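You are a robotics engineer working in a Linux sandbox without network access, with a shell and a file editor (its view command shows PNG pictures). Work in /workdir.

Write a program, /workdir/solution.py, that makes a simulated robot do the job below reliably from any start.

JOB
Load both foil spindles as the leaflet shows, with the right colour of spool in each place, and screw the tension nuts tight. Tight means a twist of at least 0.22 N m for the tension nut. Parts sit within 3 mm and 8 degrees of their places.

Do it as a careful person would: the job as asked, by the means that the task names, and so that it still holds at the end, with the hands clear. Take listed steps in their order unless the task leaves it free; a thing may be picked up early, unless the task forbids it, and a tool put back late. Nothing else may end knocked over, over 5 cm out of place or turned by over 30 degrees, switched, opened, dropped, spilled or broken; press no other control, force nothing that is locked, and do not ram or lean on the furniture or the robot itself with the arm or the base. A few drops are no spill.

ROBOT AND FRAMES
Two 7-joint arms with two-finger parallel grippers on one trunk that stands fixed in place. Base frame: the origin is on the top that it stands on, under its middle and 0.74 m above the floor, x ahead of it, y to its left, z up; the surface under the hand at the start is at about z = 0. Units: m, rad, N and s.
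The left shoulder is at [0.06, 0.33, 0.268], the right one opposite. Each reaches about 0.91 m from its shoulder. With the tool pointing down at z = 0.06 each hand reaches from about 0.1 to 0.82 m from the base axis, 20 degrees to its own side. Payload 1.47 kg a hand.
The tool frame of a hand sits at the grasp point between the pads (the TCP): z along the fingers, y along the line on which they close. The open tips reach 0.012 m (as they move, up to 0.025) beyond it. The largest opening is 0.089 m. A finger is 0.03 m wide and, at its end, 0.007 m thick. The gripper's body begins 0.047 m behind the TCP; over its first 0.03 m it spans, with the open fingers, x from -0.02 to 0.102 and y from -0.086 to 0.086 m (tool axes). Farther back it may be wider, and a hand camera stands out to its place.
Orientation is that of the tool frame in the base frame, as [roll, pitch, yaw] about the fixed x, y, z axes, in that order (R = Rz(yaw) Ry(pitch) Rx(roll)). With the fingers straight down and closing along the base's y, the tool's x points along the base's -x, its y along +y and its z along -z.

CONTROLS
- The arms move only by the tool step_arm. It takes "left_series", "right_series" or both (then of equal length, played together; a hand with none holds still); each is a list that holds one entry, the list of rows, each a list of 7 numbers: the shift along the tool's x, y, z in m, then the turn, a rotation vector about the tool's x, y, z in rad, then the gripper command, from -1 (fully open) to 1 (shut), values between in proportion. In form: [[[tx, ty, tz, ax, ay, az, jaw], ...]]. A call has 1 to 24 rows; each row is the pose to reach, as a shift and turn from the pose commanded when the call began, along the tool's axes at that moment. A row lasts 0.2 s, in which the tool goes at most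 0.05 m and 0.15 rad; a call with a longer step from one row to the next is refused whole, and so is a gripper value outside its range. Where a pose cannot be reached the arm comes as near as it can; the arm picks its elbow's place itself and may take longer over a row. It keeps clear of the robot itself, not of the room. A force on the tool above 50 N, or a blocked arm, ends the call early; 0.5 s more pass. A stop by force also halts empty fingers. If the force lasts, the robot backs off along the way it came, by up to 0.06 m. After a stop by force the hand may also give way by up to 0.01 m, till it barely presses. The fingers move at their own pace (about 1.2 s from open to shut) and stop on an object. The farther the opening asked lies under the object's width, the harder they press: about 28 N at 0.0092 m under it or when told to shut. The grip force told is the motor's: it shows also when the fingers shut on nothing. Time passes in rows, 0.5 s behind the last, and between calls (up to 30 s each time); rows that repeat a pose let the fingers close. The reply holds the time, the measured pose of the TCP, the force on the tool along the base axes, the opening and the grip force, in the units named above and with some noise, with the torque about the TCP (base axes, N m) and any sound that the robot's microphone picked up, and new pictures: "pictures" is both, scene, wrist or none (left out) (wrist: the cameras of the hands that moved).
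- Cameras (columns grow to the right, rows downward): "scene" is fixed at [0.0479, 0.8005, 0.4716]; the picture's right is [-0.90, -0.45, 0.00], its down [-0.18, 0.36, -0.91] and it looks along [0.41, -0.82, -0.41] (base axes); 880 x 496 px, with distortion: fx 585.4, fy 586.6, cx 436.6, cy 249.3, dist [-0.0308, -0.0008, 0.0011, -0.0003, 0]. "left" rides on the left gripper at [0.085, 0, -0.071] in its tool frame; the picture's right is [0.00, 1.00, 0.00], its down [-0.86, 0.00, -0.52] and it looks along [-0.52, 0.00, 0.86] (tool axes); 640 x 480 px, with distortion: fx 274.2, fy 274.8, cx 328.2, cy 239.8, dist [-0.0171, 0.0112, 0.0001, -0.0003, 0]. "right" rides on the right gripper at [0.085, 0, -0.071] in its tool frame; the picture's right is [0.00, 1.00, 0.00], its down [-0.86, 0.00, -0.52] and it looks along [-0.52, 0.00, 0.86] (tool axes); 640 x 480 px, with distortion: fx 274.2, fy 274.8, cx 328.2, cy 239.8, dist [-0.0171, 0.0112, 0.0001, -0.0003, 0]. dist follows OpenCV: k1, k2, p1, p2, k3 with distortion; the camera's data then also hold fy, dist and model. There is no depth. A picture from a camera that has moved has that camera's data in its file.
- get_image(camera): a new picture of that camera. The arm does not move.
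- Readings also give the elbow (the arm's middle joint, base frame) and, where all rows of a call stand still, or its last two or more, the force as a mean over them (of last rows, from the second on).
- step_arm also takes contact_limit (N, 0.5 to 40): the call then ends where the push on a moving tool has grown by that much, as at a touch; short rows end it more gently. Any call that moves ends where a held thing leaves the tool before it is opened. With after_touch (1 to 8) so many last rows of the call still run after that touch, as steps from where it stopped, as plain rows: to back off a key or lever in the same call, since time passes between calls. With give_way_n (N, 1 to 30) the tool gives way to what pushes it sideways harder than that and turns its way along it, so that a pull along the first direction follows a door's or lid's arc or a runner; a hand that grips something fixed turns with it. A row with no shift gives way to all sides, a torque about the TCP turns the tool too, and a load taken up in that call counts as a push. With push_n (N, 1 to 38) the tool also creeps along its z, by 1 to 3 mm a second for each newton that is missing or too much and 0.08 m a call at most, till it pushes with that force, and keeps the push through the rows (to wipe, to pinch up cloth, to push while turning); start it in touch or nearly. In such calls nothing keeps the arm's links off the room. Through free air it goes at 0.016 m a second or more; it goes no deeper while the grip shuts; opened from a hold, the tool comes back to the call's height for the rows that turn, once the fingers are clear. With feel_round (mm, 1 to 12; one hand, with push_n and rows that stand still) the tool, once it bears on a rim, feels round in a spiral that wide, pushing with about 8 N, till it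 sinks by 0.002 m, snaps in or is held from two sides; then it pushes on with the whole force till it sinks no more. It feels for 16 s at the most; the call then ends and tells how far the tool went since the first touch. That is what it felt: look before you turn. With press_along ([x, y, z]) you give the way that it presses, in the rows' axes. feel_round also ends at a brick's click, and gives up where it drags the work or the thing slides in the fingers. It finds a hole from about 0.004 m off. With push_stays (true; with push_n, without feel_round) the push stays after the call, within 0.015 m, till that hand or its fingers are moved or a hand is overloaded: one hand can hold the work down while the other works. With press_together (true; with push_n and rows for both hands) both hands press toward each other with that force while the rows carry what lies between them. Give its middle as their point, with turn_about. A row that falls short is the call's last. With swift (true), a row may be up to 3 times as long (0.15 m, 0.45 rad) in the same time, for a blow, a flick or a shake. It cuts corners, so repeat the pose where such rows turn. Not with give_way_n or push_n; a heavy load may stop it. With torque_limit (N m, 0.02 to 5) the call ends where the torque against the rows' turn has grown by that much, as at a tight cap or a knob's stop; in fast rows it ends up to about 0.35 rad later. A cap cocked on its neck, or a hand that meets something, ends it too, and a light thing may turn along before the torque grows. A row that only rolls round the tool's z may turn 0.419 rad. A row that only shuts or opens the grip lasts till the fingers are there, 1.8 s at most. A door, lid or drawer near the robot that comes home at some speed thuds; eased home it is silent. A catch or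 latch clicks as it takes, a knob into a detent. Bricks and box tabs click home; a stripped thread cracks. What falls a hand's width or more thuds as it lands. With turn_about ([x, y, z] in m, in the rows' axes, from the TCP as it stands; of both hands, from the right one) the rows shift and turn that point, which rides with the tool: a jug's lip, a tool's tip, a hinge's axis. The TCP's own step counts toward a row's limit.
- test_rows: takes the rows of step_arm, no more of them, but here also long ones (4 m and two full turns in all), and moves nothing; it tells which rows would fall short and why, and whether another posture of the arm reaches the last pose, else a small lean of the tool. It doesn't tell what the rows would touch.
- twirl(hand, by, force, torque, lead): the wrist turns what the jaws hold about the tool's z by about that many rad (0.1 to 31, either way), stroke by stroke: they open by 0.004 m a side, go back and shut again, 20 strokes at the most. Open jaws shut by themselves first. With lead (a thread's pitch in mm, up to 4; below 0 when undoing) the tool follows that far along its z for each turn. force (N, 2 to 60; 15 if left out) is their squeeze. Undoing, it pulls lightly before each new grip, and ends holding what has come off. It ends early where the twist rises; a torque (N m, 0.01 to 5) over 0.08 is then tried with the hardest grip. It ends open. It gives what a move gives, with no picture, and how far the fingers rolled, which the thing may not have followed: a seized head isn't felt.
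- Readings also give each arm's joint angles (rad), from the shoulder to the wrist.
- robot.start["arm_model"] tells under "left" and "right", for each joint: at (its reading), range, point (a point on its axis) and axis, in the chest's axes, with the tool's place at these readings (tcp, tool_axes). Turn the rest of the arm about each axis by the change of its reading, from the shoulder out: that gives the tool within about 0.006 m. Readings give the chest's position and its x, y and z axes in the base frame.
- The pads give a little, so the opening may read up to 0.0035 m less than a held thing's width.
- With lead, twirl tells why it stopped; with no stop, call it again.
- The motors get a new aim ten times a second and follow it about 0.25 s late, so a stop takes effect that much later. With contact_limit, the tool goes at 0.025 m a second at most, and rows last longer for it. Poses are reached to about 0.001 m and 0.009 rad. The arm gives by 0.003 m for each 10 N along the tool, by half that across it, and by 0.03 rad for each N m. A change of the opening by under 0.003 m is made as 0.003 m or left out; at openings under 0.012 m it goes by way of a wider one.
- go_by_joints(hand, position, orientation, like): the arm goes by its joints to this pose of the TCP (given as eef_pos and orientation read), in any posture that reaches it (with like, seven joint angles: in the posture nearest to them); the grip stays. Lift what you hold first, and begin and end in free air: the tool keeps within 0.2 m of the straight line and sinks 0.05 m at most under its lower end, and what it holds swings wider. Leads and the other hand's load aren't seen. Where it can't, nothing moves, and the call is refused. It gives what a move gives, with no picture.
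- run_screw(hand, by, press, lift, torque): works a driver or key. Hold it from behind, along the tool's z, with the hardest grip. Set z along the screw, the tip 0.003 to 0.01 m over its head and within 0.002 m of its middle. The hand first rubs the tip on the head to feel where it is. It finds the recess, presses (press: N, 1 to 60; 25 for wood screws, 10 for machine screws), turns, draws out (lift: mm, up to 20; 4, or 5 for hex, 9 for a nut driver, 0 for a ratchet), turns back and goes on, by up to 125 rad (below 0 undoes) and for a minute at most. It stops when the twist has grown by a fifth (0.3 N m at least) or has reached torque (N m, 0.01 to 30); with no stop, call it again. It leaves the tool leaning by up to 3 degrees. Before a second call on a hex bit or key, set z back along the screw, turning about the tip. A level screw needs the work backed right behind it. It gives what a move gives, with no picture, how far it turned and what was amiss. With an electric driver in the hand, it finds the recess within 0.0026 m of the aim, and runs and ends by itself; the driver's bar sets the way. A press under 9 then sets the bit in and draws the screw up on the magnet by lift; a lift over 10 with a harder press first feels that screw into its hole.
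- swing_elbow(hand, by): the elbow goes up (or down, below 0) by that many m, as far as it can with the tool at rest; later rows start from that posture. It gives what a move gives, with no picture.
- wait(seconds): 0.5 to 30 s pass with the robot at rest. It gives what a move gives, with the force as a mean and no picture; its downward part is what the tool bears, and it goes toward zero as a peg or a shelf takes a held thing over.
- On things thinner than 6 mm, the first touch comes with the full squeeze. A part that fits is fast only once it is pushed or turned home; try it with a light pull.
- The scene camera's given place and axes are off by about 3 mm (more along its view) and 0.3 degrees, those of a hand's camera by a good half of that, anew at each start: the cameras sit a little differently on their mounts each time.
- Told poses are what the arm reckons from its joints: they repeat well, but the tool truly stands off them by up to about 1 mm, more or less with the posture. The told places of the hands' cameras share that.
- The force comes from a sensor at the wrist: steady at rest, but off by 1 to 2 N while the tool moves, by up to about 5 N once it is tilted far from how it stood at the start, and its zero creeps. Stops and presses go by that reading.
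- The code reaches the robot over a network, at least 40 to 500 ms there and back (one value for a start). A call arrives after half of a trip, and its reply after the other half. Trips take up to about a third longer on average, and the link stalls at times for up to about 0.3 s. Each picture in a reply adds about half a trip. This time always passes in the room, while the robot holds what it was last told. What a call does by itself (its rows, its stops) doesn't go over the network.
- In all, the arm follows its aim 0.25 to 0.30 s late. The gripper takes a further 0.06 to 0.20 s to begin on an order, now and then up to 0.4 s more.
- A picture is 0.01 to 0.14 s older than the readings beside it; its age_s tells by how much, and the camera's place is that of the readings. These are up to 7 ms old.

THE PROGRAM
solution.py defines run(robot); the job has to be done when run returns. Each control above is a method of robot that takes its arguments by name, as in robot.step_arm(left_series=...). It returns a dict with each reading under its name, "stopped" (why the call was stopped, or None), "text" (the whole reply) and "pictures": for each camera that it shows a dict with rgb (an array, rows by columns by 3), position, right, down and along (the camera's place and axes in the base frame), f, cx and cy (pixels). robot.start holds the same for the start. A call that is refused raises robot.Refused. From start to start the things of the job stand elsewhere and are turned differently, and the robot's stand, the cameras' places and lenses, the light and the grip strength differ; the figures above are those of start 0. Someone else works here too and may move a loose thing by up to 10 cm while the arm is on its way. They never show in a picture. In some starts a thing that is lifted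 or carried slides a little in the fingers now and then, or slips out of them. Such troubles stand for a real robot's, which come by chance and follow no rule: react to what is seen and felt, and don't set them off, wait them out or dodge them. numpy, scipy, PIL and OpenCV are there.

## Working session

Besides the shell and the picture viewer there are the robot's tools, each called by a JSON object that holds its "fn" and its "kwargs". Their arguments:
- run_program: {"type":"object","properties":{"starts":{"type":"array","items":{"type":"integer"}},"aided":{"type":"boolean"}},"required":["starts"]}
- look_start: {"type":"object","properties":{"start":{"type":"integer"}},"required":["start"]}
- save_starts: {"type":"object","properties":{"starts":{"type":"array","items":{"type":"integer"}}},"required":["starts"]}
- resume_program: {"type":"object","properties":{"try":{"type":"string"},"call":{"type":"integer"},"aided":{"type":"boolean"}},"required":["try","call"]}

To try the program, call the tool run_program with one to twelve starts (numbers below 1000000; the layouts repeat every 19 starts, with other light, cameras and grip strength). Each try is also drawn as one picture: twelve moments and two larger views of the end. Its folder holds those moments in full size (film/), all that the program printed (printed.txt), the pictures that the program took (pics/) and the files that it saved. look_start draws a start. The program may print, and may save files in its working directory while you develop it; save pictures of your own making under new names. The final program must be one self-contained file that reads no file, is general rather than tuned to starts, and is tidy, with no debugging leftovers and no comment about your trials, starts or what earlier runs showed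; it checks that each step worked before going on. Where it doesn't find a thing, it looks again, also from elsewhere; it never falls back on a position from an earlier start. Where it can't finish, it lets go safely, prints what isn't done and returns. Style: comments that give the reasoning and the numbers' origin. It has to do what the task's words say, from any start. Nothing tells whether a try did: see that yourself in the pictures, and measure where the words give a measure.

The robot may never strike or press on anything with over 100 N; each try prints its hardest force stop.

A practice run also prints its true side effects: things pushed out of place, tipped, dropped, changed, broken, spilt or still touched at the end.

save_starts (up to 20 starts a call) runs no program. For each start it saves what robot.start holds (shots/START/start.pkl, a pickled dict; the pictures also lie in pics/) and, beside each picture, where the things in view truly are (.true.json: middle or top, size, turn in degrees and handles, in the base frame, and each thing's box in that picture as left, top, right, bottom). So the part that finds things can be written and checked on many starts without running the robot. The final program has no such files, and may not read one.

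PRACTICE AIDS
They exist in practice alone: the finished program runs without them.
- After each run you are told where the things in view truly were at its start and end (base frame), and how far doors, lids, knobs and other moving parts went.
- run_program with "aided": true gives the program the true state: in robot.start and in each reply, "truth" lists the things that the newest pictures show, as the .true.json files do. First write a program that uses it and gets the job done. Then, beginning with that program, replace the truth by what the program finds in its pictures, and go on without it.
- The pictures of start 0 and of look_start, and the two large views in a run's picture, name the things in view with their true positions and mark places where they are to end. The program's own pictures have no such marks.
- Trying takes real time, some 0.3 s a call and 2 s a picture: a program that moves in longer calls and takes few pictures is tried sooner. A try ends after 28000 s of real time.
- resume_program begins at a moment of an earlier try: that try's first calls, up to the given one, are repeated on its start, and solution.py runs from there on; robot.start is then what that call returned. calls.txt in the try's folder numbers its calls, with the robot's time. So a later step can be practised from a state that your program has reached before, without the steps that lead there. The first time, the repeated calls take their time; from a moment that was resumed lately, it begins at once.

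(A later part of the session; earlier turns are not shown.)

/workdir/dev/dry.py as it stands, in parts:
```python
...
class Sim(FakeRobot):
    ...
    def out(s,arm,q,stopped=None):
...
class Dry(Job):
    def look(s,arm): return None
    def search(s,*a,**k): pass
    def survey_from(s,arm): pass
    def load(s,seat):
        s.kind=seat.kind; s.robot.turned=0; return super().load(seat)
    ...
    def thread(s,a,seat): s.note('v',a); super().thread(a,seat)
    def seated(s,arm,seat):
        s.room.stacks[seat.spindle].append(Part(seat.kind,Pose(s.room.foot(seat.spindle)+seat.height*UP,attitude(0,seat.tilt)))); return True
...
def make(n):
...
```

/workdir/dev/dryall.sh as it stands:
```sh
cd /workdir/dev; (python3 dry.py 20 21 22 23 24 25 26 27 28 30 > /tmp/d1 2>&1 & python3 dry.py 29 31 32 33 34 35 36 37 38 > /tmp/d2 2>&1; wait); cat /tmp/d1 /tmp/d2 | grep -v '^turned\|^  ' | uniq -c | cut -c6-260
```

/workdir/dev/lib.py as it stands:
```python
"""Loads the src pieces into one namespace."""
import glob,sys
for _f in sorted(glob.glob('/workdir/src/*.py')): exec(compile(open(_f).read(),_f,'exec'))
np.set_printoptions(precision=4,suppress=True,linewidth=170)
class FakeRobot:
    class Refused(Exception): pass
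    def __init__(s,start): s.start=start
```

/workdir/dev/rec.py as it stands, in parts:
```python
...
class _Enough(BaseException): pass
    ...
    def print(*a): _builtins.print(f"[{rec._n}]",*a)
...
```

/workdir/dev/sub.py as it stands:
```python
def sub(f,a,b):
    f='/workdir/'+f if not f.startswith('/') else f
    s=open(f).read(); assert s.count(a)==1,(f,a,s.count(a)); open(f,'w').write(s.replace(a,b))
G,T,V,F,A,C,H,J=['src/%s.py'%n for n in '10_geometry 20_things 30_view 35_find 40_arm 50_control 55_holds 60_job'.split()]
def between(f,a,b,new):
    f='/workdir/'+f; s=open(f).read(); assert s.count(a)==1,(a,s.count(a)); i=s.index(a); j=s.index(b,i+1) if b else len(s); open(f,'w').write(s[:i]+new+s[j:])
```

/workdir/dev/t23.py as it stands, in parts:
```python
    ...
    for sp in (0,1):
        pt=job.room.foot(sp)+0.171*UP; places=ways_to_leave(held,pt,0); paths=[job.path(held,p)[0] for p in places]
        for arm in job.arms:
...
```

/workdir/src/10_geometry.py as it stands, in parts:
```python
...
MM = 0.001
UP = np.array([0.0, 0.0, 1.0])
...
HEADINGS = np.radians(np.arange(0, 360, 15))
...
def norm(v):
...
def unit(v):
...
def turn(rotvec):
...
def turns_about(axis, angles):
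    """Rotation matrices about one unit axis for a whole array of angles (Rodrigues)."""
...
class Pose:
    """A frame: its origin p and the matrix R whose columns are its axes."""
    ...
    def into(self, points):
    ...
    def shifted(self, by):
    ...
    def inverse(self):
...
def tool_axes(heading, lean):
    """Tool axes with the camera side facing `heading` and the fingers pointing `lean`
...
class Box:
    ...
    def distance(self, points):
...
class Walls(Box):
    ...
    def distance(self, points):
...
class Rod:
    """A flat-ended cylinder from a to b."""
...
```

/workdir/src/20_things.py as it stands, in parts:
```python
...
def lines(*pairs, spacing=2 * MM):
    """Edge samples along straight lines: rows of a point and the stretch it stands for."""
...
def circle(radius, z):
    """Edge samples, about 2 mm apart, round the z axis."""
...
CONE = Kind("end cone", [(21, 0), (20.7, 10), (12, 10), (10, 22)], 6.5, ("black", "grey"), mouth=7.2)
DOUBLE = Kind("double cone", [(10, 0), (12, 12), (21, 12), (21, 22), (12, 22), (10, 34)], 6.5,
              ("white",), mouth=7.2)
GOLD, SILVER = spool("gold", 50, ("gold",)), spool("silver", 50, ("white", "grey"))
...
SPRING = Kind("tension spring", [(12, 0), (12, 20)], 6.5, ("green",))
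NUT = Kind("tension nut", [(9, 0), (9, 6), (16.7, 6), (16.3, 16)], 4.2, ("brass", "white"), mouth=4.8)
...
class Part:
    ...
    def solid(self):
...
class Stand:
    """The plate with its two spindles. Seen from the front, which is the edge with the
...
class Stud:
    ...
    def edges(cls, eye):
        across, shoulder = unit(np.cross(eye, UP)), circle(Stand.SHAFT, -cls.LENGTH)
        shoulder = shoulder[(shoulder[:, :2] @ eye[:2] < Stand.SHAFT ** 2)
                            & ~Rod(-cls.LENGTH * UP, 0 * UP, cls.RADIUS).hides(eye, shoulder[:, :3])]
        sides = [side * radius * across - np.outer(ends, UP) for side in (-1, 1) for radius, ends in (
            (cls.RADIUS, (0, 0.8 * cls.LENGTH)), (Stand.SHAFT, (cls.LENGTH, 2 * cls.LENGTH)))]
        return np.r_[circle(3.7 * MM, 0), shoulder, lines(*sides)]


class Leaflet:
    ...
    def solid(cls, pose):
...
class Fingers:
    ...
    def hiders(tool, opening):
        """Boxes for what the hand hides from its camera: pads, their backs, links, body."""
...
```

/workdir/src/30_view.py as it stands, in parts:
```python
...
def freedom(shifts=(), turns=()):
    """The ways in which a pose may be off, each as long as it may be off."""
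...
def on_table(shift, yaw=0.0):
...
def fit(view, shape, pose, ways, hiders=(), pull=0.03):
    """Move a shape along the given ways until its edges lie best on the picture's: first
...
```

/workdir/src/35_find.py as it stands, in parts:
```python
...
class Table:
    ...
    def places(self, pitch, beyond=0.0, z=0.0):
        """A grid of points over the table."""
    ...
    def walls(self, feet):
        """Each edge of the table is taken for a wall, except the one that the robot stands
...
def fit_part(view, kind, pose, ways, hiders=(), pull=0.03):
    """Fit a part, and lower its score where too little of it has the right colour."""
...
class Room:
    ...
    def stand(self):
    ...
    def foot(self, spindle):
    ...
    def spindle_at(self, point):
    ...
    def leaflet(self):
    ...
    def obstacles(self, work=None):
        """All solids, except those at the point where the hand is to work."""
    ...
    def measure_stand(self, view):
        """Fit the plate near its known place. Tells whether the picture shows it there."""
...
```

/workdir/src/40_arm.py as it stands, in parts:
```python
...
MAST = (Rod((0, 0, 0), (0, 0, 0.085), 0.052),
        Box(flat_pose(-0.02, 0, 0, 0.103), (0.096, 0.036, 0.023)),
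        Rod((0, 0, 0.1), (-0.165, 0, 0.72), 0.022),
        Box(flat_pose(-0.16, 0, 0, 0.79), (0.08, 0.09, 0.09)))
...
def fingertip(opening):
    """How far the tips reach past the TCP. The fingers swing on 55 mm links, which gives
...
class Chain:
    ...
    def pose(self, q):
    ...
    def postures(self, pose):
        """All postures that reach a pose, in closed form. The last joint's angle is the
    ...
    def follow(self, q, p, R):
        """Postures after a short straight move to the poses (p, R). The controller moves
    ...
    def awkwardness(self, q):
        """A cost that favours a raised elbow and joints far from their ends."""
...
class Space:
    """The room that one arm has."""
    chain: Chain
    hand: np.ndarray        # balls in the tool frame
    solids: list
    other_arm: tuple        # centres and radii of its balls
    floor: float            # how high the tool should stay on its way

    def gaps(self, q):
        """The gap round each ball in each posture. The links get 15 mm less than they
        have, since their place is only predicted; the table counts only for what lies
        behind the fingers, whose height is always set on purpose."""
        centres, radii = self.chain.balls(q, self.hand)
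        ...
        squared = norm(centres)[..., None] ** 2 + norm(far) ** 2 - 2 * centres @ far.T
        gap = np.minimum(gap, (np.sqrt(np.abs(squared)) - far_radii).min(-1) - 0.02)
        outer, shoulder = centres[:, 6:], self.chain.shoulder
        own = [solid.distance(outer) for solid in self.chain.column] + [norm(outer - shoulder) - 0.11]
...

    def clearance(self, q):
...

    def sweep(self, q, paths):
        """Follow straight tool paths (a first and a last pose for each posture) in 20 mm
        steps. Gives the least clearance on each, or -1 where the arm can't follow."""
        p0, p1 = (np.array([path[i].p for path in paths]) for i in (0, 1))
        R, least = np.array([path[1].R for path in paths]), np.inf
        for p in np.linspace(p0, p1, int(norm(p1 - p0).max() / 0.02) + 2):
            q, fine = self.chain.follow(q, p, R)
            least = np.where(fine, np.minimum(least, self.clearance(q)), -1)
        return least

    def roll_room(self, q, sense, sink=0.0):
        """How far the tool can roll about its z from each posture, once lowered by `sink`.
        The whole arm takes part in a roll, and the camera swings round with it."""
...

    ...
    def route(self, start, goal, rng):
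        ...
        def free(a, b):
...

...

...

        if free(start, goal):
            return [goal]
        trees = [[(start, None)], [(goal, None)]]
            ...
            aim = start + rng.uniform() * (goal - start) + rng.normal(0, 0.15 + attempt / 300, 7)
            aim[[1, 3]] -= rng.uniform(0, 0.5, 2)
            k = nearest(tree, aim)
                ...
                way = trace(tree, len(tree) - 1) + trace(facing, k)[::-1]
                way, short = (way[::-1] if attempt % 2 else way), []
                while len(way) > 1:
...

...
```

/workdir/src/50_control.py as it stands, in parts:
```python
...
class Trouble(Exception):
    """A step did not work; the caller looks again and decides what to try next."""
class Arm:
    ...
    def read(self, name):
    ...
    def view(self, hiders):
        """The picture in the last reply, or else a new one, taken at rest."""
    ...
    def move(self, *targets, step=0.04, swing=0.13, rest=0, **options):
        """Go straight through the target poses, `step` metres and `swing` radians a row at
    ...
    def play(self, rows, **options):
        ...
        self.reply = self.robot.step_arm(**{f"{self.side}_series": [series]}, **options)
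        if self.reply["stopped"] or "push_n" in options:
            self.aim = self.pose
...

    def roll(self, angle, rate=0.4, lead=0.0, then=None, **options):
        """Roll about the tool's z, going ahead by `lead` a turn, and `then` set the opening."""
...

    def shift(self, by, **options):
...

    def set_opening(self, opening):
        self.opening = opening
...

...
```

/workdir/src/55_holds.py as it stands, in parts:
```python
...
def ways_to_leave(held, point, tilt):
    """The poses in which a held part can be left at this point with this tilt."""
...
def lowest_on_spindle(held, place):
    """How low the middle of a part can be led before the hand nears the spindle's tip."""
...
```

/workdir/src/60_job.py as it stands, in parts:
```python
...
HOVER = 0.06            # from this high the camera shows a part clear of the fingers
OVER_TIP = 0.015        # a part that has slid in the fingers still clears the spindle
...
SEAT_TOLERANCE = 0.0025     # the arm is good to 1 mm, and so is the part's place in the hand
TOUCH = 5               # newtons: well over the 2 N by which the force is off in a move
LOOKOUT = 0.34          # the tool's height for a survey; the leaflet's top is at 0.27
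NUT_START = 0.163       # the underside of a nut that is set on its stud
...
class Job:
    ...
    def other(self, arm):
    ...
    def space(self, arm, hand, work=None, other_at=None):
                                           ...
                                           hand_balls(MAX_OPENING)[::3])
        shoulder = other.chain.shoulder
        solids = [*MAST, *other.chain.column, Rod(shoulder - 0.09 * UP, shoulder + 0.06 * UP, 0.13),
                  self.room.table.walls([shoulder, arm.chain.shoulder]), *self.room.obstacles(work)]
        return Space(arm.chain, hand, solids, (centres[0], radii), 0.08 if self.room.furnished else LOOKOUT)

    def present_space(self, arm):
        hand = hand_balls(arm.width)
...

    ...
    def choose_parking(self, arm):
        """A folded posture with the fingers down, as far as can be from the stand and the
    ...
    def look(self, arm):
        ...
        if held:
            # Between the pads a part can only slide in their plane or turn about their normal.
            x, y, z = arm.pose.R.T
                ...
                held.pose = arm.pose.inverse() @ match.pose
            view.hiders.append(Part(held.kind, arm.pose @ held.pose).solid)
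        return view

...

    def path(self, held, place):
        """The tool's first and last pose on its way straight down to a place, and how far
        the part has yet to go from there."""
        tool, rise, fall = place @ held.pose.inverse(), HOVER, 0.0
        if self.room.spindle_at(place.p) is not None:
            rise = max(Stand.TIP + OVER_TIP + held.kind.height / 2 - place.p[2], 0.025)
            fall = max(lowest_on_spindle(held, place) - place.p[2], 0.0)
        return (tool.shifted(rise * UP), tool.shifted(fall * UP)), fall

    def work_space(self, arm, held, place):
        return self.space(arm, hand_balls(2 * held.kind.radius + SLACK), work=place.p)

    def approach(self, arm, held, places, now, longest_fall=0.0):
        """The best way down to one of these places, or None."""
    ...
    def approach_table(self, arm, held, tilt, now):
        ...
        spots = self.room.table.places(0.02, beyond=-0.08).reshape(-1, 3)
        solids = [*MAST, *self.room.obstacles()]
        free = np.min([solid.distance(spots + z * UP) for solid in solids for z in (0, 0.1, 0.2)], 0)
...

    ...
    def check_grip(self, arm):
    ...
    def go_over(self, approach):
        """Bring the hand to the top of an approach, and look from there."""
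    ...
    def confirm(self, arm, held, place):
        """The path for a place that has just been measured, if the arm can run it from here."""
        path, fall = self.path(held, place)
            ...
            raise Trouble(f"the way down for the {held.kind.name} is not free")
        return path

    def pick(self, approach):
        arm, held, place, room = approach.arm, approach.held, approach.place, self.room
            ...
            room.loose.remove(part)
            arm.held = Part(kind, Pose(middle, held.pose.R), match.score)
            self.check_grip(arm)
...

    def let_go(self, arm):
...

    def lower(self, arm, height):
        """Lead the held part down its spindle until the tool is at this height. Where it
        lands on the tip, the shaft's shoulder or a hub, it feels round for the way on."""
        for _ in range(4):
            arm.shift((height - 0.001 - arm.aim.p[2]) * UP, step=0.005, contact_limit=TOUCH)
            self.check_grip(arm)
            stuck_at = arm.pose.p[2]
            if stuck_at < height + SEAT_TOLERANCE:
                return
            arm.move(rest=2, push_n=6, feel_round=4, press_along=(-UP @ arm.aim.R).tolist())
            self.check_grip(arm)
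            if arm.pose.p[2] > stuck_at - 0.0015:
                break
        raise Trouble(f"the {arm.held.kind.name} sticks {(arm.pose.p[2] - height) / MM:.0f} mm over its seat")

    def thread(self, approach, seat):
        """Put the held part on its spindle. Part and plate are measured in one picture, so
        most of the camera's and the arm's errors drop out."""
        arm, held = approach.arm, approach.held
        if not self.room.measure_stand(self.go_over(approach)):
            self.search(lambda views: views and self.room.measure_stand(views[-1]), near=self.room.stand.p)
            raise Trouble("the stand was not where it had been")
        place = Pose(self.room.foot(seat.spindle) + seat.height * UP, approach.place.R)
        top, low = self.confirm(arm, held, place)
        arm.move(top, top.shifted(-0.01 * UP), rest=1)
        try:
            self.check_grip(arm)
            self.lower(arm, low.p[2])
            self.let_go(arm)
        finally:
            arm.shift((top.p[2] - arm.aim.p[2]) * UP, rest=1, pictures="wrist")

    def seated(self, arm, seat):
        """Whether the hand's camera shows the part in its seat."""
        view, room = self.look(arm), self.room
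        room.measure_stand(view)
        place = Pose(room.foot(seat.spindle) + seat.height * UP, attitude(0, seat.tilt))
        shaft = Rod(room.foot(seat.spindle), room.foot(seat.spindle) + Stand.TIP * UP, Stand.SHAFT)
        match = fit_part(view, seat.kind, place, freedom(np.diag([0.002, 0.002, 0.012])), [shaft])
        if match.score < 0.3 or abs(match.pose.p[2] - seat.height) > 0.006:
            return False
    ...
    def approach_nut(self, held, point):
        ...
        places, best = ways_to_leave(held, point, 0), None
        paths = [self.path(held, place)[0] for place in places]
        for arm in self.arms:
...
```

View /workdir/dev/a.png

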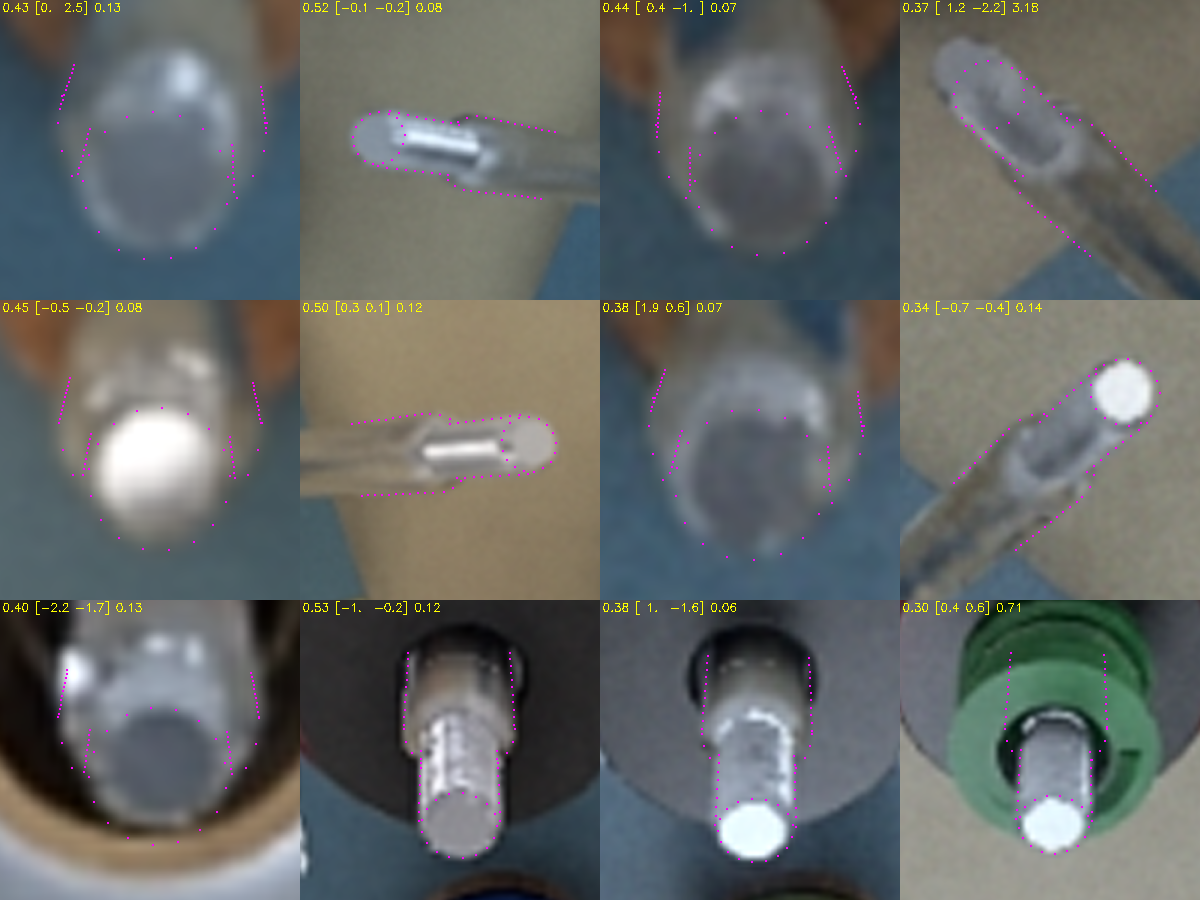

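```bash
cd /workdir/dev && python3 - <<'E'
from sub import *
sub(T,"np.r_[circle(3.7 * MM, 0), shoulder, lines(*sides)]","np.r_[circle(3.5 * MM, 0), circle(3.9 * MM, -0.4 * MM), shoulder, lines(*sides)]")

# ---- arm ----
between(A,"    def sweep(self","    def roll_room",'''    def sweep(self, q, paths):
        """Follow a tool path (poses to go straight through) from each posture, in 20 mm
        steps. Gives the least clearance on each, or -1 where the arm can't follow."""
        corners = np.array([[pose.p for pose in path] for path in paths]).swapaxes(0, 1)
        R, least = np.array([path[0].R for path in paths]), np.inf
        steps = [np.linspace(a, b, int(norm(b - a).max() / 0.02) + 2)[1:] for a, b in zip(corners, corners[1:])]
        for p in np.concatenate([corners[:1], *steps]):
            q, fine = self.chain.follow(q, p, R)
            least = np.where(fine, np.minimum(least, self.clearance(q)), -1)
        return least

''')
sub(A,'''    solids: list
    other_arm''','''    solids: list            # of the room
    trunk: list             # the robot's own fixed solids
    other_arm''')
sub(A,'''        gap = np.minimum(gap, (np.sqrt(np.abs(squared)) - far_radii).min(-1) - 0.02)
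''','''        robot = [(np.sqrt(np.abs(squared)) - far_radii).min(-1), *(solid.distance(centres) for solid in self.trunk)]
        gap = np.minimum(gap, np.min(robot, 0) - 0.02)
''')
sub(A,"aim[[1, 3]] -= rng.uniform(0, 0.5, 2)","aim[[1, 3]] -= rng.uniform(0, min(0.1 + attempt / 100, 0.5), 2)")
between(A,"                way, short = (way","        return None",'''                return tighten(way[::-1] if attempt % 2 else way)
''')
sub(A,'''        if free(start, goal):
''','''        def tighten(way):
            """Drop each corner, or else draw it toward its neighbours as far as it goes."""
            for _ in range(2):
                for k in range(len(way) - 2, 0, -1):
                    before, corner, after = way[k - 1:k + 2]
                    if free(before, after):
                        del way[k]
                        continue
                    along = np.clip((corner - before) @ unit(after - before) / norm(after - before), 0, 1)
                    slack = before + along * (after - before) - corner
                    way[k] = next((q for q in corner + np.outer((0.7, 0.4, 0.2), slack)
                                   if free(before, q) and free(q, after)), corner)
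            return way[1:]

        if free(start, goal):
''')

# ---- control ----
between(C,'''        if self.reply["stopped"] or "push_n"''',"    def roll(",'''        stopped, end = self.reply["stopped"], self.aim @ Pose(np.array(rows[-1][:3]), turn(rows[-1][3:6]))
        if not stopped and "push_n" not in options:
            self.aim, self.opening = end, rows[-1][6]
        elif stopped and "on the row's line" in stopped:
            way = unit(end.p - self.aim.p)
            self.aim = self.aim.shifted(way * (way @ (self.pose.p - self.aim.p)))
        else:
            self.aim = self.pose
        return not stopped

''')
sub(C,'''    def set_opening(''','''    def settle(self, target):
        """Come down to a pose from just above it. The joints' friction leaves the tool up to
        1 mm aside, so the last step makes up for that."""
        self.move(target.shifted(0.009 * UP), target.shifted(0.003 * UP), rest=1)
        self.move(target.shifted((self.aim.p - self.pose.p) * [1, 1, 0]))

    def set_opening(''')

# ---- job ----
between(J,"        shoulder = other.chain.shoulder\n        solids","    def present_space",'''        shoulder = other.chain.shoulder
        trunk = [*MAST, Rod(shoulder * [1, 1, 0], shoulder, 0.08), Rod(shoulder - 0.08 * UP, shoulder + 0.05 * UP, 0.11)]
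        solids = [self.room.table.walls([shoulder, arm.chain.shoulder]), *self.room.obstacles(work)]
        return Space(arm.chain, hand, solids, trunk, (centres[0], radii), 0.08 if self.room.furnished else LOOKOUT)

''')
between(J,"            # Between the pads a part can only","            view.hiders.append",'''            # Its depth and tilt are known best from where it stood, so the picture only
            # corrects what lies across the line of sight, unless it fits clearly better
            # with the part slid along the pads or turned between them.
            pose, (x, y, z) = arm.pose @ held.pose, arm.pose.R.T
            across = unit(np.cross(y, pose.p - view.camera.p))
            match = fit_part(view, held.kind, pose, freedom([0.002 * across, 0.0007 * y]))
            for slide, swing in ((0.004, 0.07), (0.012, 0.35)):
                slid = fit_part(view, held.kind, pose, freedom([slide * x, 0.0007 * y, slide * z], [swing * y]))
                match = slid if slid.score > match.score + 0.1 else match
            if match.score > 0.3:
                held.pose = arm.pose.inverse() @ match.pose
''')
between(J,"    def path(self","    def work_space",'''    def path(self, held, place):
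        """The poses of the tool on its way to a place, and how far the part has yet to go
        from the last. That is straight down; a spindle is first looked at past the part."""
        tool, kind = place @ held.pose.inverse(), held.kind
        if self.room.spindle_at(place.p) is None:
            return (tool.shifted(HOVER * UP), tool), 0.0
        top = tool.shifted(max(Stand.TIP + OVER_TIP + kind.height / 2 - place.p[2], 0.025) * UP)
        fall = max(lowest_on_spindle(held, place) - place.p[2], 0.0)
        back = (kind.radius + 0.01) * np.cross(tool.R[:, 1], UP)
        return (top.shifted(back), top, tool.shifted(fall * UP)), fall

''')
sub(J,"        return path\n\n    def pick","        return path[-2:]\n\n    def pick")
sub(J,'''"""The path for a place that has just been measured, if the arm can run it from here."""''','''"""The two ends of the way down to a place that has just been measured, if the arm
        can go that way from here."""''')
sub(J,"arm.held = Part(kind, Pose(middle, held.pose.R), match.score)","arm.held = Part(kind, Pose(middle, held.pose.R))")
sub(J,"solids = [*MAST, *self.room.obstacles()]","solids = [*MAST, *(each.chain.column[0] for each in self.arms), *self.room.obstacles()]")
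between(J,"    def lower(self","    def seated",'''    def lower(self, arm, height):
        """Lead the held part down its spindle until the tool is at this height. Where it
        binds, the hand gives way to the side; where it then still makes no way, it has
        landed on the tip, the shaft's shoulder or a hub, and feels round for the way on."""
        for _ in range(8):
            began = arm.pose.p[2]
            arm.shift((height - 0.001 - arm.aim.p[2]) * UP, step=0.005, contact_limit=PUSH)
            self.check_grip(arm)
            if arm.pose.p[2] < height + SEAT_TOLERANCE:
                return
            if arm.pose.p[2] < began - 0.002:
                arm.shift(np.clip(arm.read("contact_force") / SIDE_STIFFNESS, -1.5 * MM, 1.5 * MM) * [1, 1, 0])
                continue
            arm.move(rest=2, push_n=6, feel_round=4, press_along=(-UP @ arm.aim.R).tolist())
            self.check_grip(arm)
            if arm.pose.p[2] > began - 0.002:
                break
        raise Trouble(f"the {arm.held.kind.name} sticks {(arm.pose.p[2] - height) / MM:.0f} mm over its seat")

    def find_tip(self, view, spindle):
        """Where a spindle's tip is. The plate tells it within 3 mm, the tip itself better."""
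        if not self.room.measure_stand(view):
            self.search(lambda views: views and self.room.measure_stand(views[-1]), near=self.room.stand.p)
            raise Trouble("the stand was not where it had been")
        tip = Pose(self.room.foot(spindle) + Stand.TIP * UP, np.eye(3))
        match = fit(view, Stud, tip, on_table(0.004), [part.solid for part in self.room.stacks[spindle]])
        return (match.pose if match.score > 0.25 else tip).p

    def thread(self, approach, seat):
        """Put the held part on its spindle. Part and tip are measured in one picture, so
        most of the camera's and the arm's errors drop out."""
        arm, held = approach.arm, approach.held
        tip = self.find_tip(self.go_over(approach), seat.spindle)
        top, low = self.confirm(arm, held, Pose(np.r_[tip[:2], seat.height], approach.place.R))
        arm.settle(top.shifted(-0.009 * UP))
        try:
            self.check_grip(arm)
            self.lower(arm, low.p[2])
            self.let_go(arm)
        finally:
            arm.shift((top.p[2] - arm.aim.p[2]) * UP, rest=1, pictures="wrist")

''')
sub(J,'''LOOKOUT = 0.34 ''','''PUSH = 8                # enough to slide a part over the chamfers that centre it
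SIDE_STIFFNESS = 2000   # newtons a metre, of a part in the soft pads against a spindle
LOOKOUT = 0.34 ''')
sub(J,"paths = [self.path(held, place)[0] for place in places]","paths = [self.path(held, place)[0][-2:] for place in places]")
s=open('dry.py').read()
s=s.replace("    def search(s,*a,**k): pass\n","    def search(s,*a,**k): pass\n    def find_tip(s,v,sp): return s.room.foot(sp)\n")
open('dry.py','w').write(s)
E
python3 -c "
from lib import *
print(tool_axes(0,0.3), np.cross(tool_axes(0,0.3)[:,1],UP))"
sed -i 's/paths=\[job.path(held,p)\[0\] for/paths=[job.path(held,p)[0][-2:] for/' t23.py; python3 t23.py
```

```text
[[ 0.9553  0.      0.2955]
 [ 0.     -1.      0.    ]
 [ 0.2955  0.     -0.9553]] [-1.  0.  0.]
36 0 [ 0.14 -0.17  0.17] left wall 0.523 leaf 0.410 best gap -0.032 ball 10 [ 0.5  0.2  0.9  1.9 -0.2  1.1 -1.8] stroke 0.0
36 0 [ 0.14 -0.17  0.17] right wall 0.523 leaf 0.410 best gap 0.017 ball 26 [-0.1 -0.8  0.7  2.6 -2.6 -1.3  1.5] stroke 0.8
36 1 [ 0.26 -0.17  0.17] left wall 0.436 leaf 0.327 best gap 0.062 ball 52 [ 0.1  0.7  1.4  1.7 -0.7  1.3  0.1] stroke 6.2
36 1 [ 0.26 -0.17  0.17] right wall 0.436 leaf 0.327 best gap 0.077 ball 6 [ 0.9 -0.8 -0.2  2.7 -0.1  1.2 -2.1] stroke 7.0
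22 0 [ 0.11 -0.15  0.17] left wall 0.538 leaf 0.378 best gap -0.093 ball 10 [ 2.7  0.2 -1.2  2.   0.2  1.1  2.4] stroke 0.0
22 0 [ 0.11 -0.15  0.17] right wall 0.538 leaf 0.378 best gap 0.020 ball 26 [ 1.8 -1.2 -0.3  2.8 -0.3  1.5 -0.4] stroke 2.4
22 1 [ 0.23 -0.14  0.17] left wall 0.417 leaf 0.282 best gap -0.003 ball 10 [ 0.   0.4  1.3  1.9 -0.4  1.1 -2.7] stroke 6.2
22 1 [ 0.23 -0.14  0.17] right wall 0.417 leaf 0.282 best gap 0.085 ball 6 [ 1.3 -0.9 -0.4  2.7 -0.3  1.3  0.4] stroke 7.0
29 0 [ 0.28 -0.09  0.17] left wall 0.292 leaf 0.184 best gap 0.024 ball 9 [ 0.7  0.6  0.8  1.4  2.7 -1.3 -0.2] stroke 5.0
29 0 [ 0.28 -0.09  0.17] right wall 0.292 leaf 0.184 best gap 0.106 ball 13 [ 0.8 -0.5  0.1  2.5  0.   1.1  0. ] stroke 6.4
29 1 [ 0.19 -0.17  0.17] left wall 0.297 leaf 0.270 best gap -0.073 ball 10 [ 0.2  1.   1.7  1.8 -1.   1.6 -2.2] stroke 0.0
29 1 [ 0.19 -0.17  0.17] right wall 0.297 leaf 0.270 best gap 0.043 ball 27 [-0.5 -0.8  0.8  2.5 -2.6 -1.3  1.6] stroke 3.2
26 0 [ 0.51 -0.2   0.17] left wall 0.188 leaf 0.258 best gap 0.077 ball 3 [ 0.9  1.1  0.1  0.4 -0.   1.6 -1.5] stroke 6.0
26 0 [ 0.51 -0.2   0.17] right wall 0.188 leaf 0.258 best gap 0.105 ball 13 [-1.3 -0.1  1.6  2.1  0.1  1.1  2.1] stroke 6.6
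26 1 [ 0.55 -0.09  0.17] left wall 0.148 leaf 0.139 best gap 0.083 ball 10 [ 0.7  0.6  0.1  1.2 -0.   1.3 -2.7] stroke 6.2
26 1 [ 0.55 -0.09  0.17] right wall 0.148 leaf 0.139 best gap 0.083 ball 10 [-0.5  0.6  1.3  1.7 -0.6  1.3 -2.8] stroke 6.4
```

```bash
cd /workdir/dev && cat > t24.py <<'E'
from dry import *
for n in (36,22):
    sim,job=make(n); job.doubt=0.05; job.parking={a:job.choose_parking(a) for a in job.arms}; job.room.loose=[]
    held = Part(NUT, Pose(np.array([0, 0, fingertip(2 * NUT.radius) - 0.005]), np.diag([1.0, -1, -1])))
    pt=job.room.foot(0)+0.171*UP; places=ways_to_leave(held,pt,0); paths=[job.path(held,p)[0][-2:] for p in places]
    arm=job.arms[1]; print(n,pt,arm.chain.shoulder,arm.chain.limits.round(2))
    S=job.work_space(arm,held,places[0])
    for h,p in list(zip(HEADINGS,paths))[::2]:
        q=arm.chain.postures(p[1])
        if not len(q): print(round(np.degrees(h)),'none'); continue
        g=S.gaps(q); a=arm.chain.awkwardness(q); st=S.roll_room(q,1)+S.roll_room(q,-1); k=(np.minimum(g.min(1),0.02)-0.001*a).argmax(); j=st.argmax()
        print(round(np.degrees(h)),len(q),'gap %.3f ball %d'%(g[k].min(),g[k].argmin()),q[k].round(2),'awk %.1f st %.1f | best %.1f'%(a[k],st[k],st[j]),q[j].round(1),'%.1f'%a[j])
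E
python3 t24.py
```

```text
36 [ 0.1378 -0.1734  0.171 ] [ 0.0601 -0.3299  0.2681] [[-2.97 -1.94 -2.97  0.03 -2.97 -1.58 -2.97]
 [ 2.97  1.98  2.97  3.08  2.97  3.03  2.97]]
0 140 gap 0.001 ball 46 [ 2.26 -0.73 -0.7   2.63  2.65 -1.15 -1.23] awk 1.0 st 0.6 | best 0.6 [ 2.7  2.  -2.4  2.8  0.8  2.2 -0.2] 6.6
30 137 gap 0.009 ball 47 [ 2.24 -0.72 -0.7   2.63  2.66 -1.15 -1.77] awk 1.0 st 0.6 | best 0.6 [ 2.8  1.9 -2.4  2.8  0.8  2.1 -0.6] 6.5
60 147 gap 0.005 ball 47 [-0.02 -0.71  0.69  2.63 -2.66 -1.15  2.43] awk 1.0 st 0.0 | best 0.0 [ 2.8  1.9 -2.4  2.8  0.8  2.2 -1.2] 6.6
90 139 gap 0.007 ball 27 [-0.04 -0.72  0.7   2.63 -2.65 -1.15  1.89] awk 1.0 st 0.4 | best 0.4 [ 2.7  2.  -2.4  2.8  0.8  2.2 -1.7] 6.6
120 141 gap 0.006 ball 26 [-0.05 -0.73  0.71  2.63 -2.65 -1.16  1.35] awk 1.0 st 0.6 | best 0.6 [ 2.9  1.8 -2.4  2.8  0.8  2.  -2.1] 6.4
150 143 gap -0.008 ball 26 [-0.01 -0.71  0.69  2.63 -2.67 -1.14  0.87] awk 1.0 st 0.0 | best 0.0 [ 2.8  1.9 -2.4  2.8  0.8  2.2 -2.7] 6.8
180 139 gap 0.001 ball 26 [-0.15 -0.8   0.75  2.65 -2.59 -1.2   0.21] awk 1.0 st 0.2 | best 0.2 [-2.6  1.3 -2.7  2.9  0.4  1.5 -2.5] 5.1
210 137 gap -0.017 ball 32 [-0.04 -0.73  0.7   2.63 -2.65 -1.15 -0.21] awk 1.0 st 0.0 | best 0.0 [-2.5  1.3 -2.8  2.9  0.3  1.4 -2.9] 6.2
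240 142 gap -0.044 ball 32 [-0.06 -0.74  0.71  2.63 -2.64 -1.16 -0.75] awk 1.0 st 0.0 | best 0.0 [-1.8  1.2  2.9  2.9 -0.2  1.4 -2.9] 6.7
270 136 gap -0.027 ball 52 [-0.14 -0.79  0.74  2.64 -2.6  -1.19 -1.35] awk 1.0 st 0.0 | best 0.0 [-1.2  1.4  2.5  2.9 -0.6  1.6 -2.9] 5.6
300 136 gap 0.006 ball 46 [-0.03 -0.72  0.7   2.63 -2.66 -1.15 -1.77] awk 1.0 st 0.0 | best 0.0 [-0.6  1.9  2.4  2.8 -0.8  2.2 -2.9] 6.9
330 146 gap -0.008 ball 46 [-0.05 -0.73  0.71  2.63 -2.65 -1.16 -2.31] awk 1.0 st 0.0 | best 0.0 [ 2.7  2.  -2.4  2.8  0.8  2.2  0.4] 6.6
22 [ 0.106  -0.1543  0.171 ] [ 0.06  -0.33   0.268] [[-2.97 -1.94 -2.97  0.03 -2.97 -1.58 -2.97]
 [ 2.97  1.98  2.97  3.08  2.97  3.03  2.97]]
0 134 gap 0.001 ball 46 [ 1.35 -1.15 -0.03  2.94 -0.03  1.35  1.35] awk 1.0 st 2.4 | best 2.4 [-1.6  1.2  2.9  2.9 -0.2  1.4  1.5] 6.1
30 138 gap 0.022 ball 47 [ 2.45 -0.69 -0.72  2.61  2.66 -1.13 -1.59] awk 1.0 st 2.0 | best 2.0 [-1.5  1.2  2.9  2.9 -0.2  1.4  1. ] 5.8
60 140 gap 0.011 ball 47 [ 1.31 -1.15  0.    2.94  0.    1.35  0.27] awk 1.0 st 2.2 | best 2.2 [-1.4  1.2  2.8  2.9 -0.3  1.4  0.6] 5.3
90 139 gap 0.011 ball 27 [ 1.29 -1.15  0.02  2.94  0.02  1.35 -0.27] awk 1.0 st 2.2 | best 2.2 [-1.2  1.3  2.6  2.9 -0.5  1.5  0.3] 4.8
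120 134 gap 0.021 ball 27 [ 0.16 -0.7   0.72  2.61 -2.65 -1.14  1.59] awk 1.0 st 1.8 | best 2.0 [-1.1  1.4  2.6  2.9 -0.6  1.6 -0.2] 4.7
150 138 gap 0.001 ball 26 [ 1.33 -1.15 -0.01  2.94 -0.01  1.35 -1.29] awk 1.0 st 2.4 | best 2.4 [-0.9  1.4  2.5  2.9 -0.6  1.7 -0.6] 4.7
180 143 gap 0.001 ball 26 [ 1.31 -1.15  0.01  2.94  0.01  1.35 -1.83] awk 1.0 st 0.4 | best 0.4 [-2.6  1.3 -2.6  2.9  0.5  1.6 -2.4] 4.7
210 134 gap 0.007 ball 32 [ 1.36 -1.15 -0.04  2.94 -0.04  1.35 -2.31] awk 1.0 st 0.2 | best 0.2 [-2.4  1.3 -2.7  2.9  0.5  1.5 -2.9] 5.3
240 136 gap -0.032 ball 32 [ 1.56 -1.17 -0.2   2.93 -0.19  1.37 -2.67] awk 1.0 st 0.0 | best 0.0 [-1.6  1.2  2.9  2.9 -0.2  1.4 -2.7] 6.1
270 133 gap -0.033 ball 52 [ 1.05 -1.17  0.22  2.93  0.21  1.38  2.67] awk 1.1 st 0.0 | best 0.0 [-1.2  1.3  2.7  2.9 -0.4  1.5 -2.9] 5.5
300 134 gap 0.006 ball 52 [ 1.32 -1.15 -0.    2.94 -0.    1.35  2.37] awk 1.0 st 0.2 | best 0.2 [-0.5  1.8  2.4  2.8 -0.8  2.1 -2.8] 6.0
330 143 gap 0.001 ball 46 [ 1.37 -1.15 -0.05  2.94 -0.05  1.35  1.89] awk 1.0 st 0.4 | best 0.4 [-2.4  1.2 -2.7  2.9  0.4  1.5  1.4] 5.0
```

```bash
cd /workdir/dev && python3 - <<'E'
from sub import *
between(A,"        outer, shoulder = centres[:, 6:]","        gap[:, 6:] =",'''        # The arm's own shoulder is a capsule along the second joint's axis.
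        outer, axis = centres[:, 6:], turns_about(self.chain.axes[0], q[:, :1]) @ self.chain.axes[1]
        offset = outer - self.chain.shoulder
        offset -= np.clip((offset * axis).sum(-1, keepdims=True), -0.05, 0.05) * axis
        own = [norm(offset) - 0.075, *(solid.distance(outer) for solid in self.chain.column)]
''')
E
python3 t23.py | cut -c1-160; bash dryall.sh
```

```text
36 0 [ 0.14 -0.17  0.17] left wall 0.523 leaf 0.410 best gap -0.032 ball 10 [ 0.5  0.2  0.9  1.9 -0.2  1.1 -1.8] stroke 0.0
36 0 [ 0.14 -0.17  0.17] right wall 0.523 leaf 0.410 best gap 0.032 ball 2 [ 1.  -1.2  0.1  2.9  0.1  1.5  0.2] stroke 3.6
36 1 [ 0.26 -0.17  0.17] left wall 0.436 leaf 0.327 best gap 0.062 ball 52 [ 0.1  0.7  1.4  1.7 -0.7  1.3  0.1] stroke 6.2
36 1 [ 0.26 -0.17  0.17] right wall 0.436 leaf 0.327 best gap 0.105 ball 6 [ 0.5 -0.8  0.1  2.7  0.1  1.2  0.6] stroke 7.0
22 0 [ 0.11 -0.15  0.17] left wall 0.538 leaf 0.378 best gap -0.093 ball 10 [ 2.7  0.2 -1.2  2.   0.2  1.1  2.4] stroke 0.0
22 0 [ 0.11 -0.15  0.17] right wall 0.538 leaf 0.378 best gap 0.054 ball 27 [ 1.2 -1.1  0.1  2.9  0.1  1.4 -0.6] stroke 5.6
22 1 [ 0.23 -0.14  0.17] left wall 0.417 leaf 0.282 best gap -0.003 ball 10 [ 0.   0.4  1.3  1.9 -0.4  1.1 -2.7] stroke 6.2
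22 1 [ 0.23 -0.14  0.17] right wall 0.417 leaf 0.282 best gap 0.103 ball 13 [ 0.6 -0.8  0.2  2.7  0.2  1.2  0.4] stroke 7.0
29 0 [ 0.28 -0.09  0.17] left wall 0.292 leaf 0.184 best gap 0.024 ball 9 [ 0.7  0.6  0.8  1.4  2.7 -1.3 -0.2] stroke 5.0
29 0 [ 0.28 -0.09  0.17] right wall 0.292 leaf 0.184 best gap 0.106 ball 13 [ 0.8 -0.5  0.1  2.5  0.   1.1  0. ] stroke 6.4
29 1 [ 0.19 -0.17  0.17] left wall 0.297 leaf 0.270 best gap -0.073 ball 10 [ 0.2  1.   1.7  1.8 -1.   1.6 -2.2] stroke 0.0
29 1 [ 0.19 -0.17  0.17] right wall 0.297 leaf 0.270 best gap 0.033 ball 26 [-0.5 -0.8  0.8  2.5 -2.6 -1.3  1.6] stroke 3.2
26 0 [ 0.51 -0.2   0.17] left wall 0.188 leaf 0.258 best gap 0.077 ball 3 [ 0.9  1.1  0.1  0.4 -0.   1.6 -1.5] stroke 6.0
26 0 [ 0.51 -0.2   0.17] right wall 0.188 leaf 0.258 best gap 0.105 ball 13 [-1.3 -0.1  1.6  2.1  0.1  1.1  2.1] stroke 6.6
26 1 [ 0.55 -0.09  0.17] left wall 0.148 leaf 0.139 best gap 0.083 ball 10 [ 0.7  0.6  0.1  1.2 -0.   1.3 -2.7] stroke 6.2
26 1 [ 0.55 -0.09  0.17] right wall 0.148 leaf 0.139 best gap 0.083 ball 10 [-0.5  0.6  1.3  1.7 -0.6  1.3 -2.8] stroke 6.4
 1 == 20 1
 1 r l-43/2.1 l l33/1.6 lll r58/3.3 lll r-43/3.9 lll N2.0r N2.5 | cpu 33 sim 590 calls 280
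 1 == 21 2
 1 rlllrrrrrrrrrrr N2.1r N2.2 | cpu 20 sim 557 calls 268
 1 == 22 3
 1 rrr r58/0.7 rrrrrrr r-43/1.1 rrr N3.6r N2.1 | cpu 25 sim 531 calls 249
 1 == 23 4
 1 rr r58/1.1 rrr r0/1.5 rrrrrrrr N2.5r N2.0 | cpu 19 sim 519 calls 245
 1 == 24 5
 1 rlllll l58/0.7 llllllll N2.2l N2.1 | cpu 17 sim 541 calls 259
 1 == 25 6
 1 rrrrrrrrrrrrrrr N2.3r N2.2 | cpu 19 sim 543 calls 260
 1 == 26 7
 4 tension spring on the right spindle: no way to take the tension spring
 1 Stopping: gave up on the tension spring on the right spindle. Not done: tension spring on the right spindle, tension nut on the left spindle, tension nut on the right spindle.
 1 l r33/2.0 rllrr r-43/0.8 rr l-43/0.9  r46/1.5 r | cpu 34 sim 376 calls 191
 1 == 27 8
 1 lrlrrrrrrrrrrrr N2.2r N2.2 | cpu 19 sim 558 calls 267
 1 == 28 9
 4 silver spool on the right spindle: no silver spool is to be seen
 1 Stopping: gave up on the silver spool on the right spindle. Not done: silver spool on the right spindle, end cone on the left spindle, end cone on the right spindle, tension spring on the left spindle, tension spring on the right spindle, tension nut o
 1 lrr r-43/2.4 rrrll | cpu 10 sim 257 calls 128
 1 == 30 11
 1 rrl r58/1.3 rrrrlllrrll N2.2r N2.1 | cpu 18 sim 560 calls 267
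 1 == 29 10
 2 brake disc on the left spindle: no free way for the right arm
 4 end cone on the right spindle: no way to take the end cone
 1 Stopping: gave up on the end cone on the right spindle. Not done: end cone on the right spindle, gold spool on the left spindle, blue spool on the right spindle, double cone on the left spindle, double cone on the right spindle, red spool on the left s
 1  r46/2.8  r46/3.0  r46/3.7  r-43/3.6 r | cpu 42 sim 120 calls 58
 1 == 31 12
 1 rrrllrrrlllllll N2.1r N2.2 | cpu 19 sim 560 calls 267
 1 == 32 13
 1 l r58/1.9 rrrrrrrrrrrrr N2.2r N2.1 | cpu 21 sim 537 calls 259
 1 == 33 14
 1 rrr l-43/3.6 ll r-43/0.8 rlllllll N2.2l N2.3 | cpu 22 sim 559 calls 268
 1 == 34 15
 1 rrrrrrrrrrrrrrr N2.0r N1.9 | cpu 18 sim 518 calls 248
 1 == 35 16
 1 ll l58/1.0 llrrrll l46/1.2 llll N2.2r N2.3 | cpu 21 sim 563 calls 271
 1 == 36 17
 1 rrrrrr r-43/1.4 rrrrrrrr N5.3 r46/1.3  N2.1 | cpu 22 sim 538 calls 255
 1 == 37 18
 1 r l-43/2.0 l r58/1.1 rrrrrllllll N2.2r N2.2 | cpu 23 sim 561 calls 270
 1 == 38 0
 1 lrrrrrrrrrlrr r-30/1.0 l N2.1r N2.2 | cpu 20 sim 559 calls 268
```

```bash
cd /workdir/dev && cat > t25.py <<'E'
from dry import *
for n,kind in ((26,SPRING),(29,CONE),(28,SILVER),(28,DOUBLE),(28,GOLD)):
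    sim,job=make(n); job.doubt=0.05; job.parking={a:job.choose_parking(a) for a in job.arms}
    for p in job.room.loose:
        if p.kind is kind:
            near=sorted((round(norm((o.pose.p-p.pose.p)[:2])*1e3),o.kind.name) for o in job.room.loose if o is not p)[:3]
            print(n,kind.name,p.pose.p.round(3),round(p.tilt,1),'ev %.0f'%p.evidence,near,'mast %.3f'%min(s.distance(p.pose.p) for s in MAST),'leaf %.3f'%job.room.leaflet()[0].distance(p.pose.p),'stand',job.room.stand.into(p.pose.p).round(3))
E
python3 t25.py; python3 t22.py 014; python3 t22.py 011;python3 t22.py 012; rm -f a.png; python3 -c "
import cv2,numpy as np
a=[cv2.imread('/workdir/runs/%s/pics/000_scene.png'%f) for f in ('011_start26','010_start29')]
cv2.imwrite('a.png',np.vstack(a))"
```

```text
26 tension spring [ 0.093 -0.044  0.01 ] 0.0 ev 44 [(136, 'tension spring'), (141, 'tension nut'), (183, 'double cone')] mast 0.051 leaf 0.389 stand [-0.048  0.443  0.01 ]
26 tension spring [ 0.228 -0.03   0.01 ] 0.0 ev 56 [(66, 'tension nut'), (136, 'tension spring'), (162, 'silver spool')] mast 0.168 leaf 0.254 stand [0.01 0.32 0.01]
29 end cone [0.171 0.036 0.011] 0.0 ev 140 [(119, 'brake disc'), (120, 'end cone'), (121, 'tension spring')] mast 0.118 leaf 0.248 stand [-0.069 -0.161  0.011]
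29 end cone [0.352 0.206 0.011] 3.1 ev 103 [(80, 'red spool'), (128, 'silver spool'), (139, 'tension nut')] mast 0.332 leaf 0.225 stand [-0.317 -0.164  0.011]
29 end cone [0.061 0.083 0.011] 0.0 ev 70 [(63, 'tension spring'), (120, 'end cone'), (176, 'double cone')] mast 0.051 leaf 0.368 stand [-0.019 -0.271  0.011]
29 end cone [-0.138 -0.109  0.011] 3.1 ev 0 [(94, 'tension spring'), (111, 'brake disc'), (188, 'tension nut')] mast 0.103 leaf 0.532 stand [ 0.257 -0.265  0.011]
28 double cone [0.377 0.212 0.017] 0.0 ev 105 [(90, 'tension nut'), (102, 'brake disc'), (116, 'end cone')] mast 0.355 leaf 0.157 stand [-0.182  0.145  0.017]
28 double cone [0.191 0.031 0.017] 0.0 ev 116 [(163, 'brake disc'), (236, 'end cone'), (249, 'end cone')] mast 0.131 leaf 0.370 stand [-0.261 -0.103  0.017]
28 gold spool [ 0.624 -0.178  0.025] 0.0 ev 116 [(106, 'brake disc'), (217, 'tension spring'), (270, 'blue spool')] mast 0.568 leaf 0.352 stand [ 0.219 -0.084  0.025]
014_start66 37 REF [ 1.51 -0.34 -0.48  2.24  0.45  0.01  0.05] [ 1.78  0.18 -0.39  2.61 -0.03 -0.21  0.15] {'mast': (44, 28), 'ocol': (27, 30)}
least accepted {'mast': (32, 26), 'owncol': (83, 7), 'ownsh': (32, 7), 'ocol': (22, 58), 'oarm': (76, 50), 'b0': (87, 8), 'b1': (175, 8), 'b4': (131, 52), 'b5': (106, 48), 'b6': (86, 48), 'b7': (66, 66)}
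least accepted {'mast': (195, 7), 'owncol': (152, 17), 'ownsh': (96, 17), 'ocol': (379, 32), 'oarm': (149, 46), 'b0': (147, 26), 'b1': (229, 26), 'b4': (181, 65), 'b5': (141, 65), 'b6': (104, 65), 'b7': (76, 65)}
least accepted {'mast': (195, 7), 'owncol': (152, 17), 'ownsh': (96, 17), 'ocol': (379, 32), 'oarm': (71, 45), 'b0': (147, 26), 'b1': (229, 26), 'b4': (181, 65), 'b5': (140, 65), 'b6': (104, 65), 'b7': (76, 65)}
```

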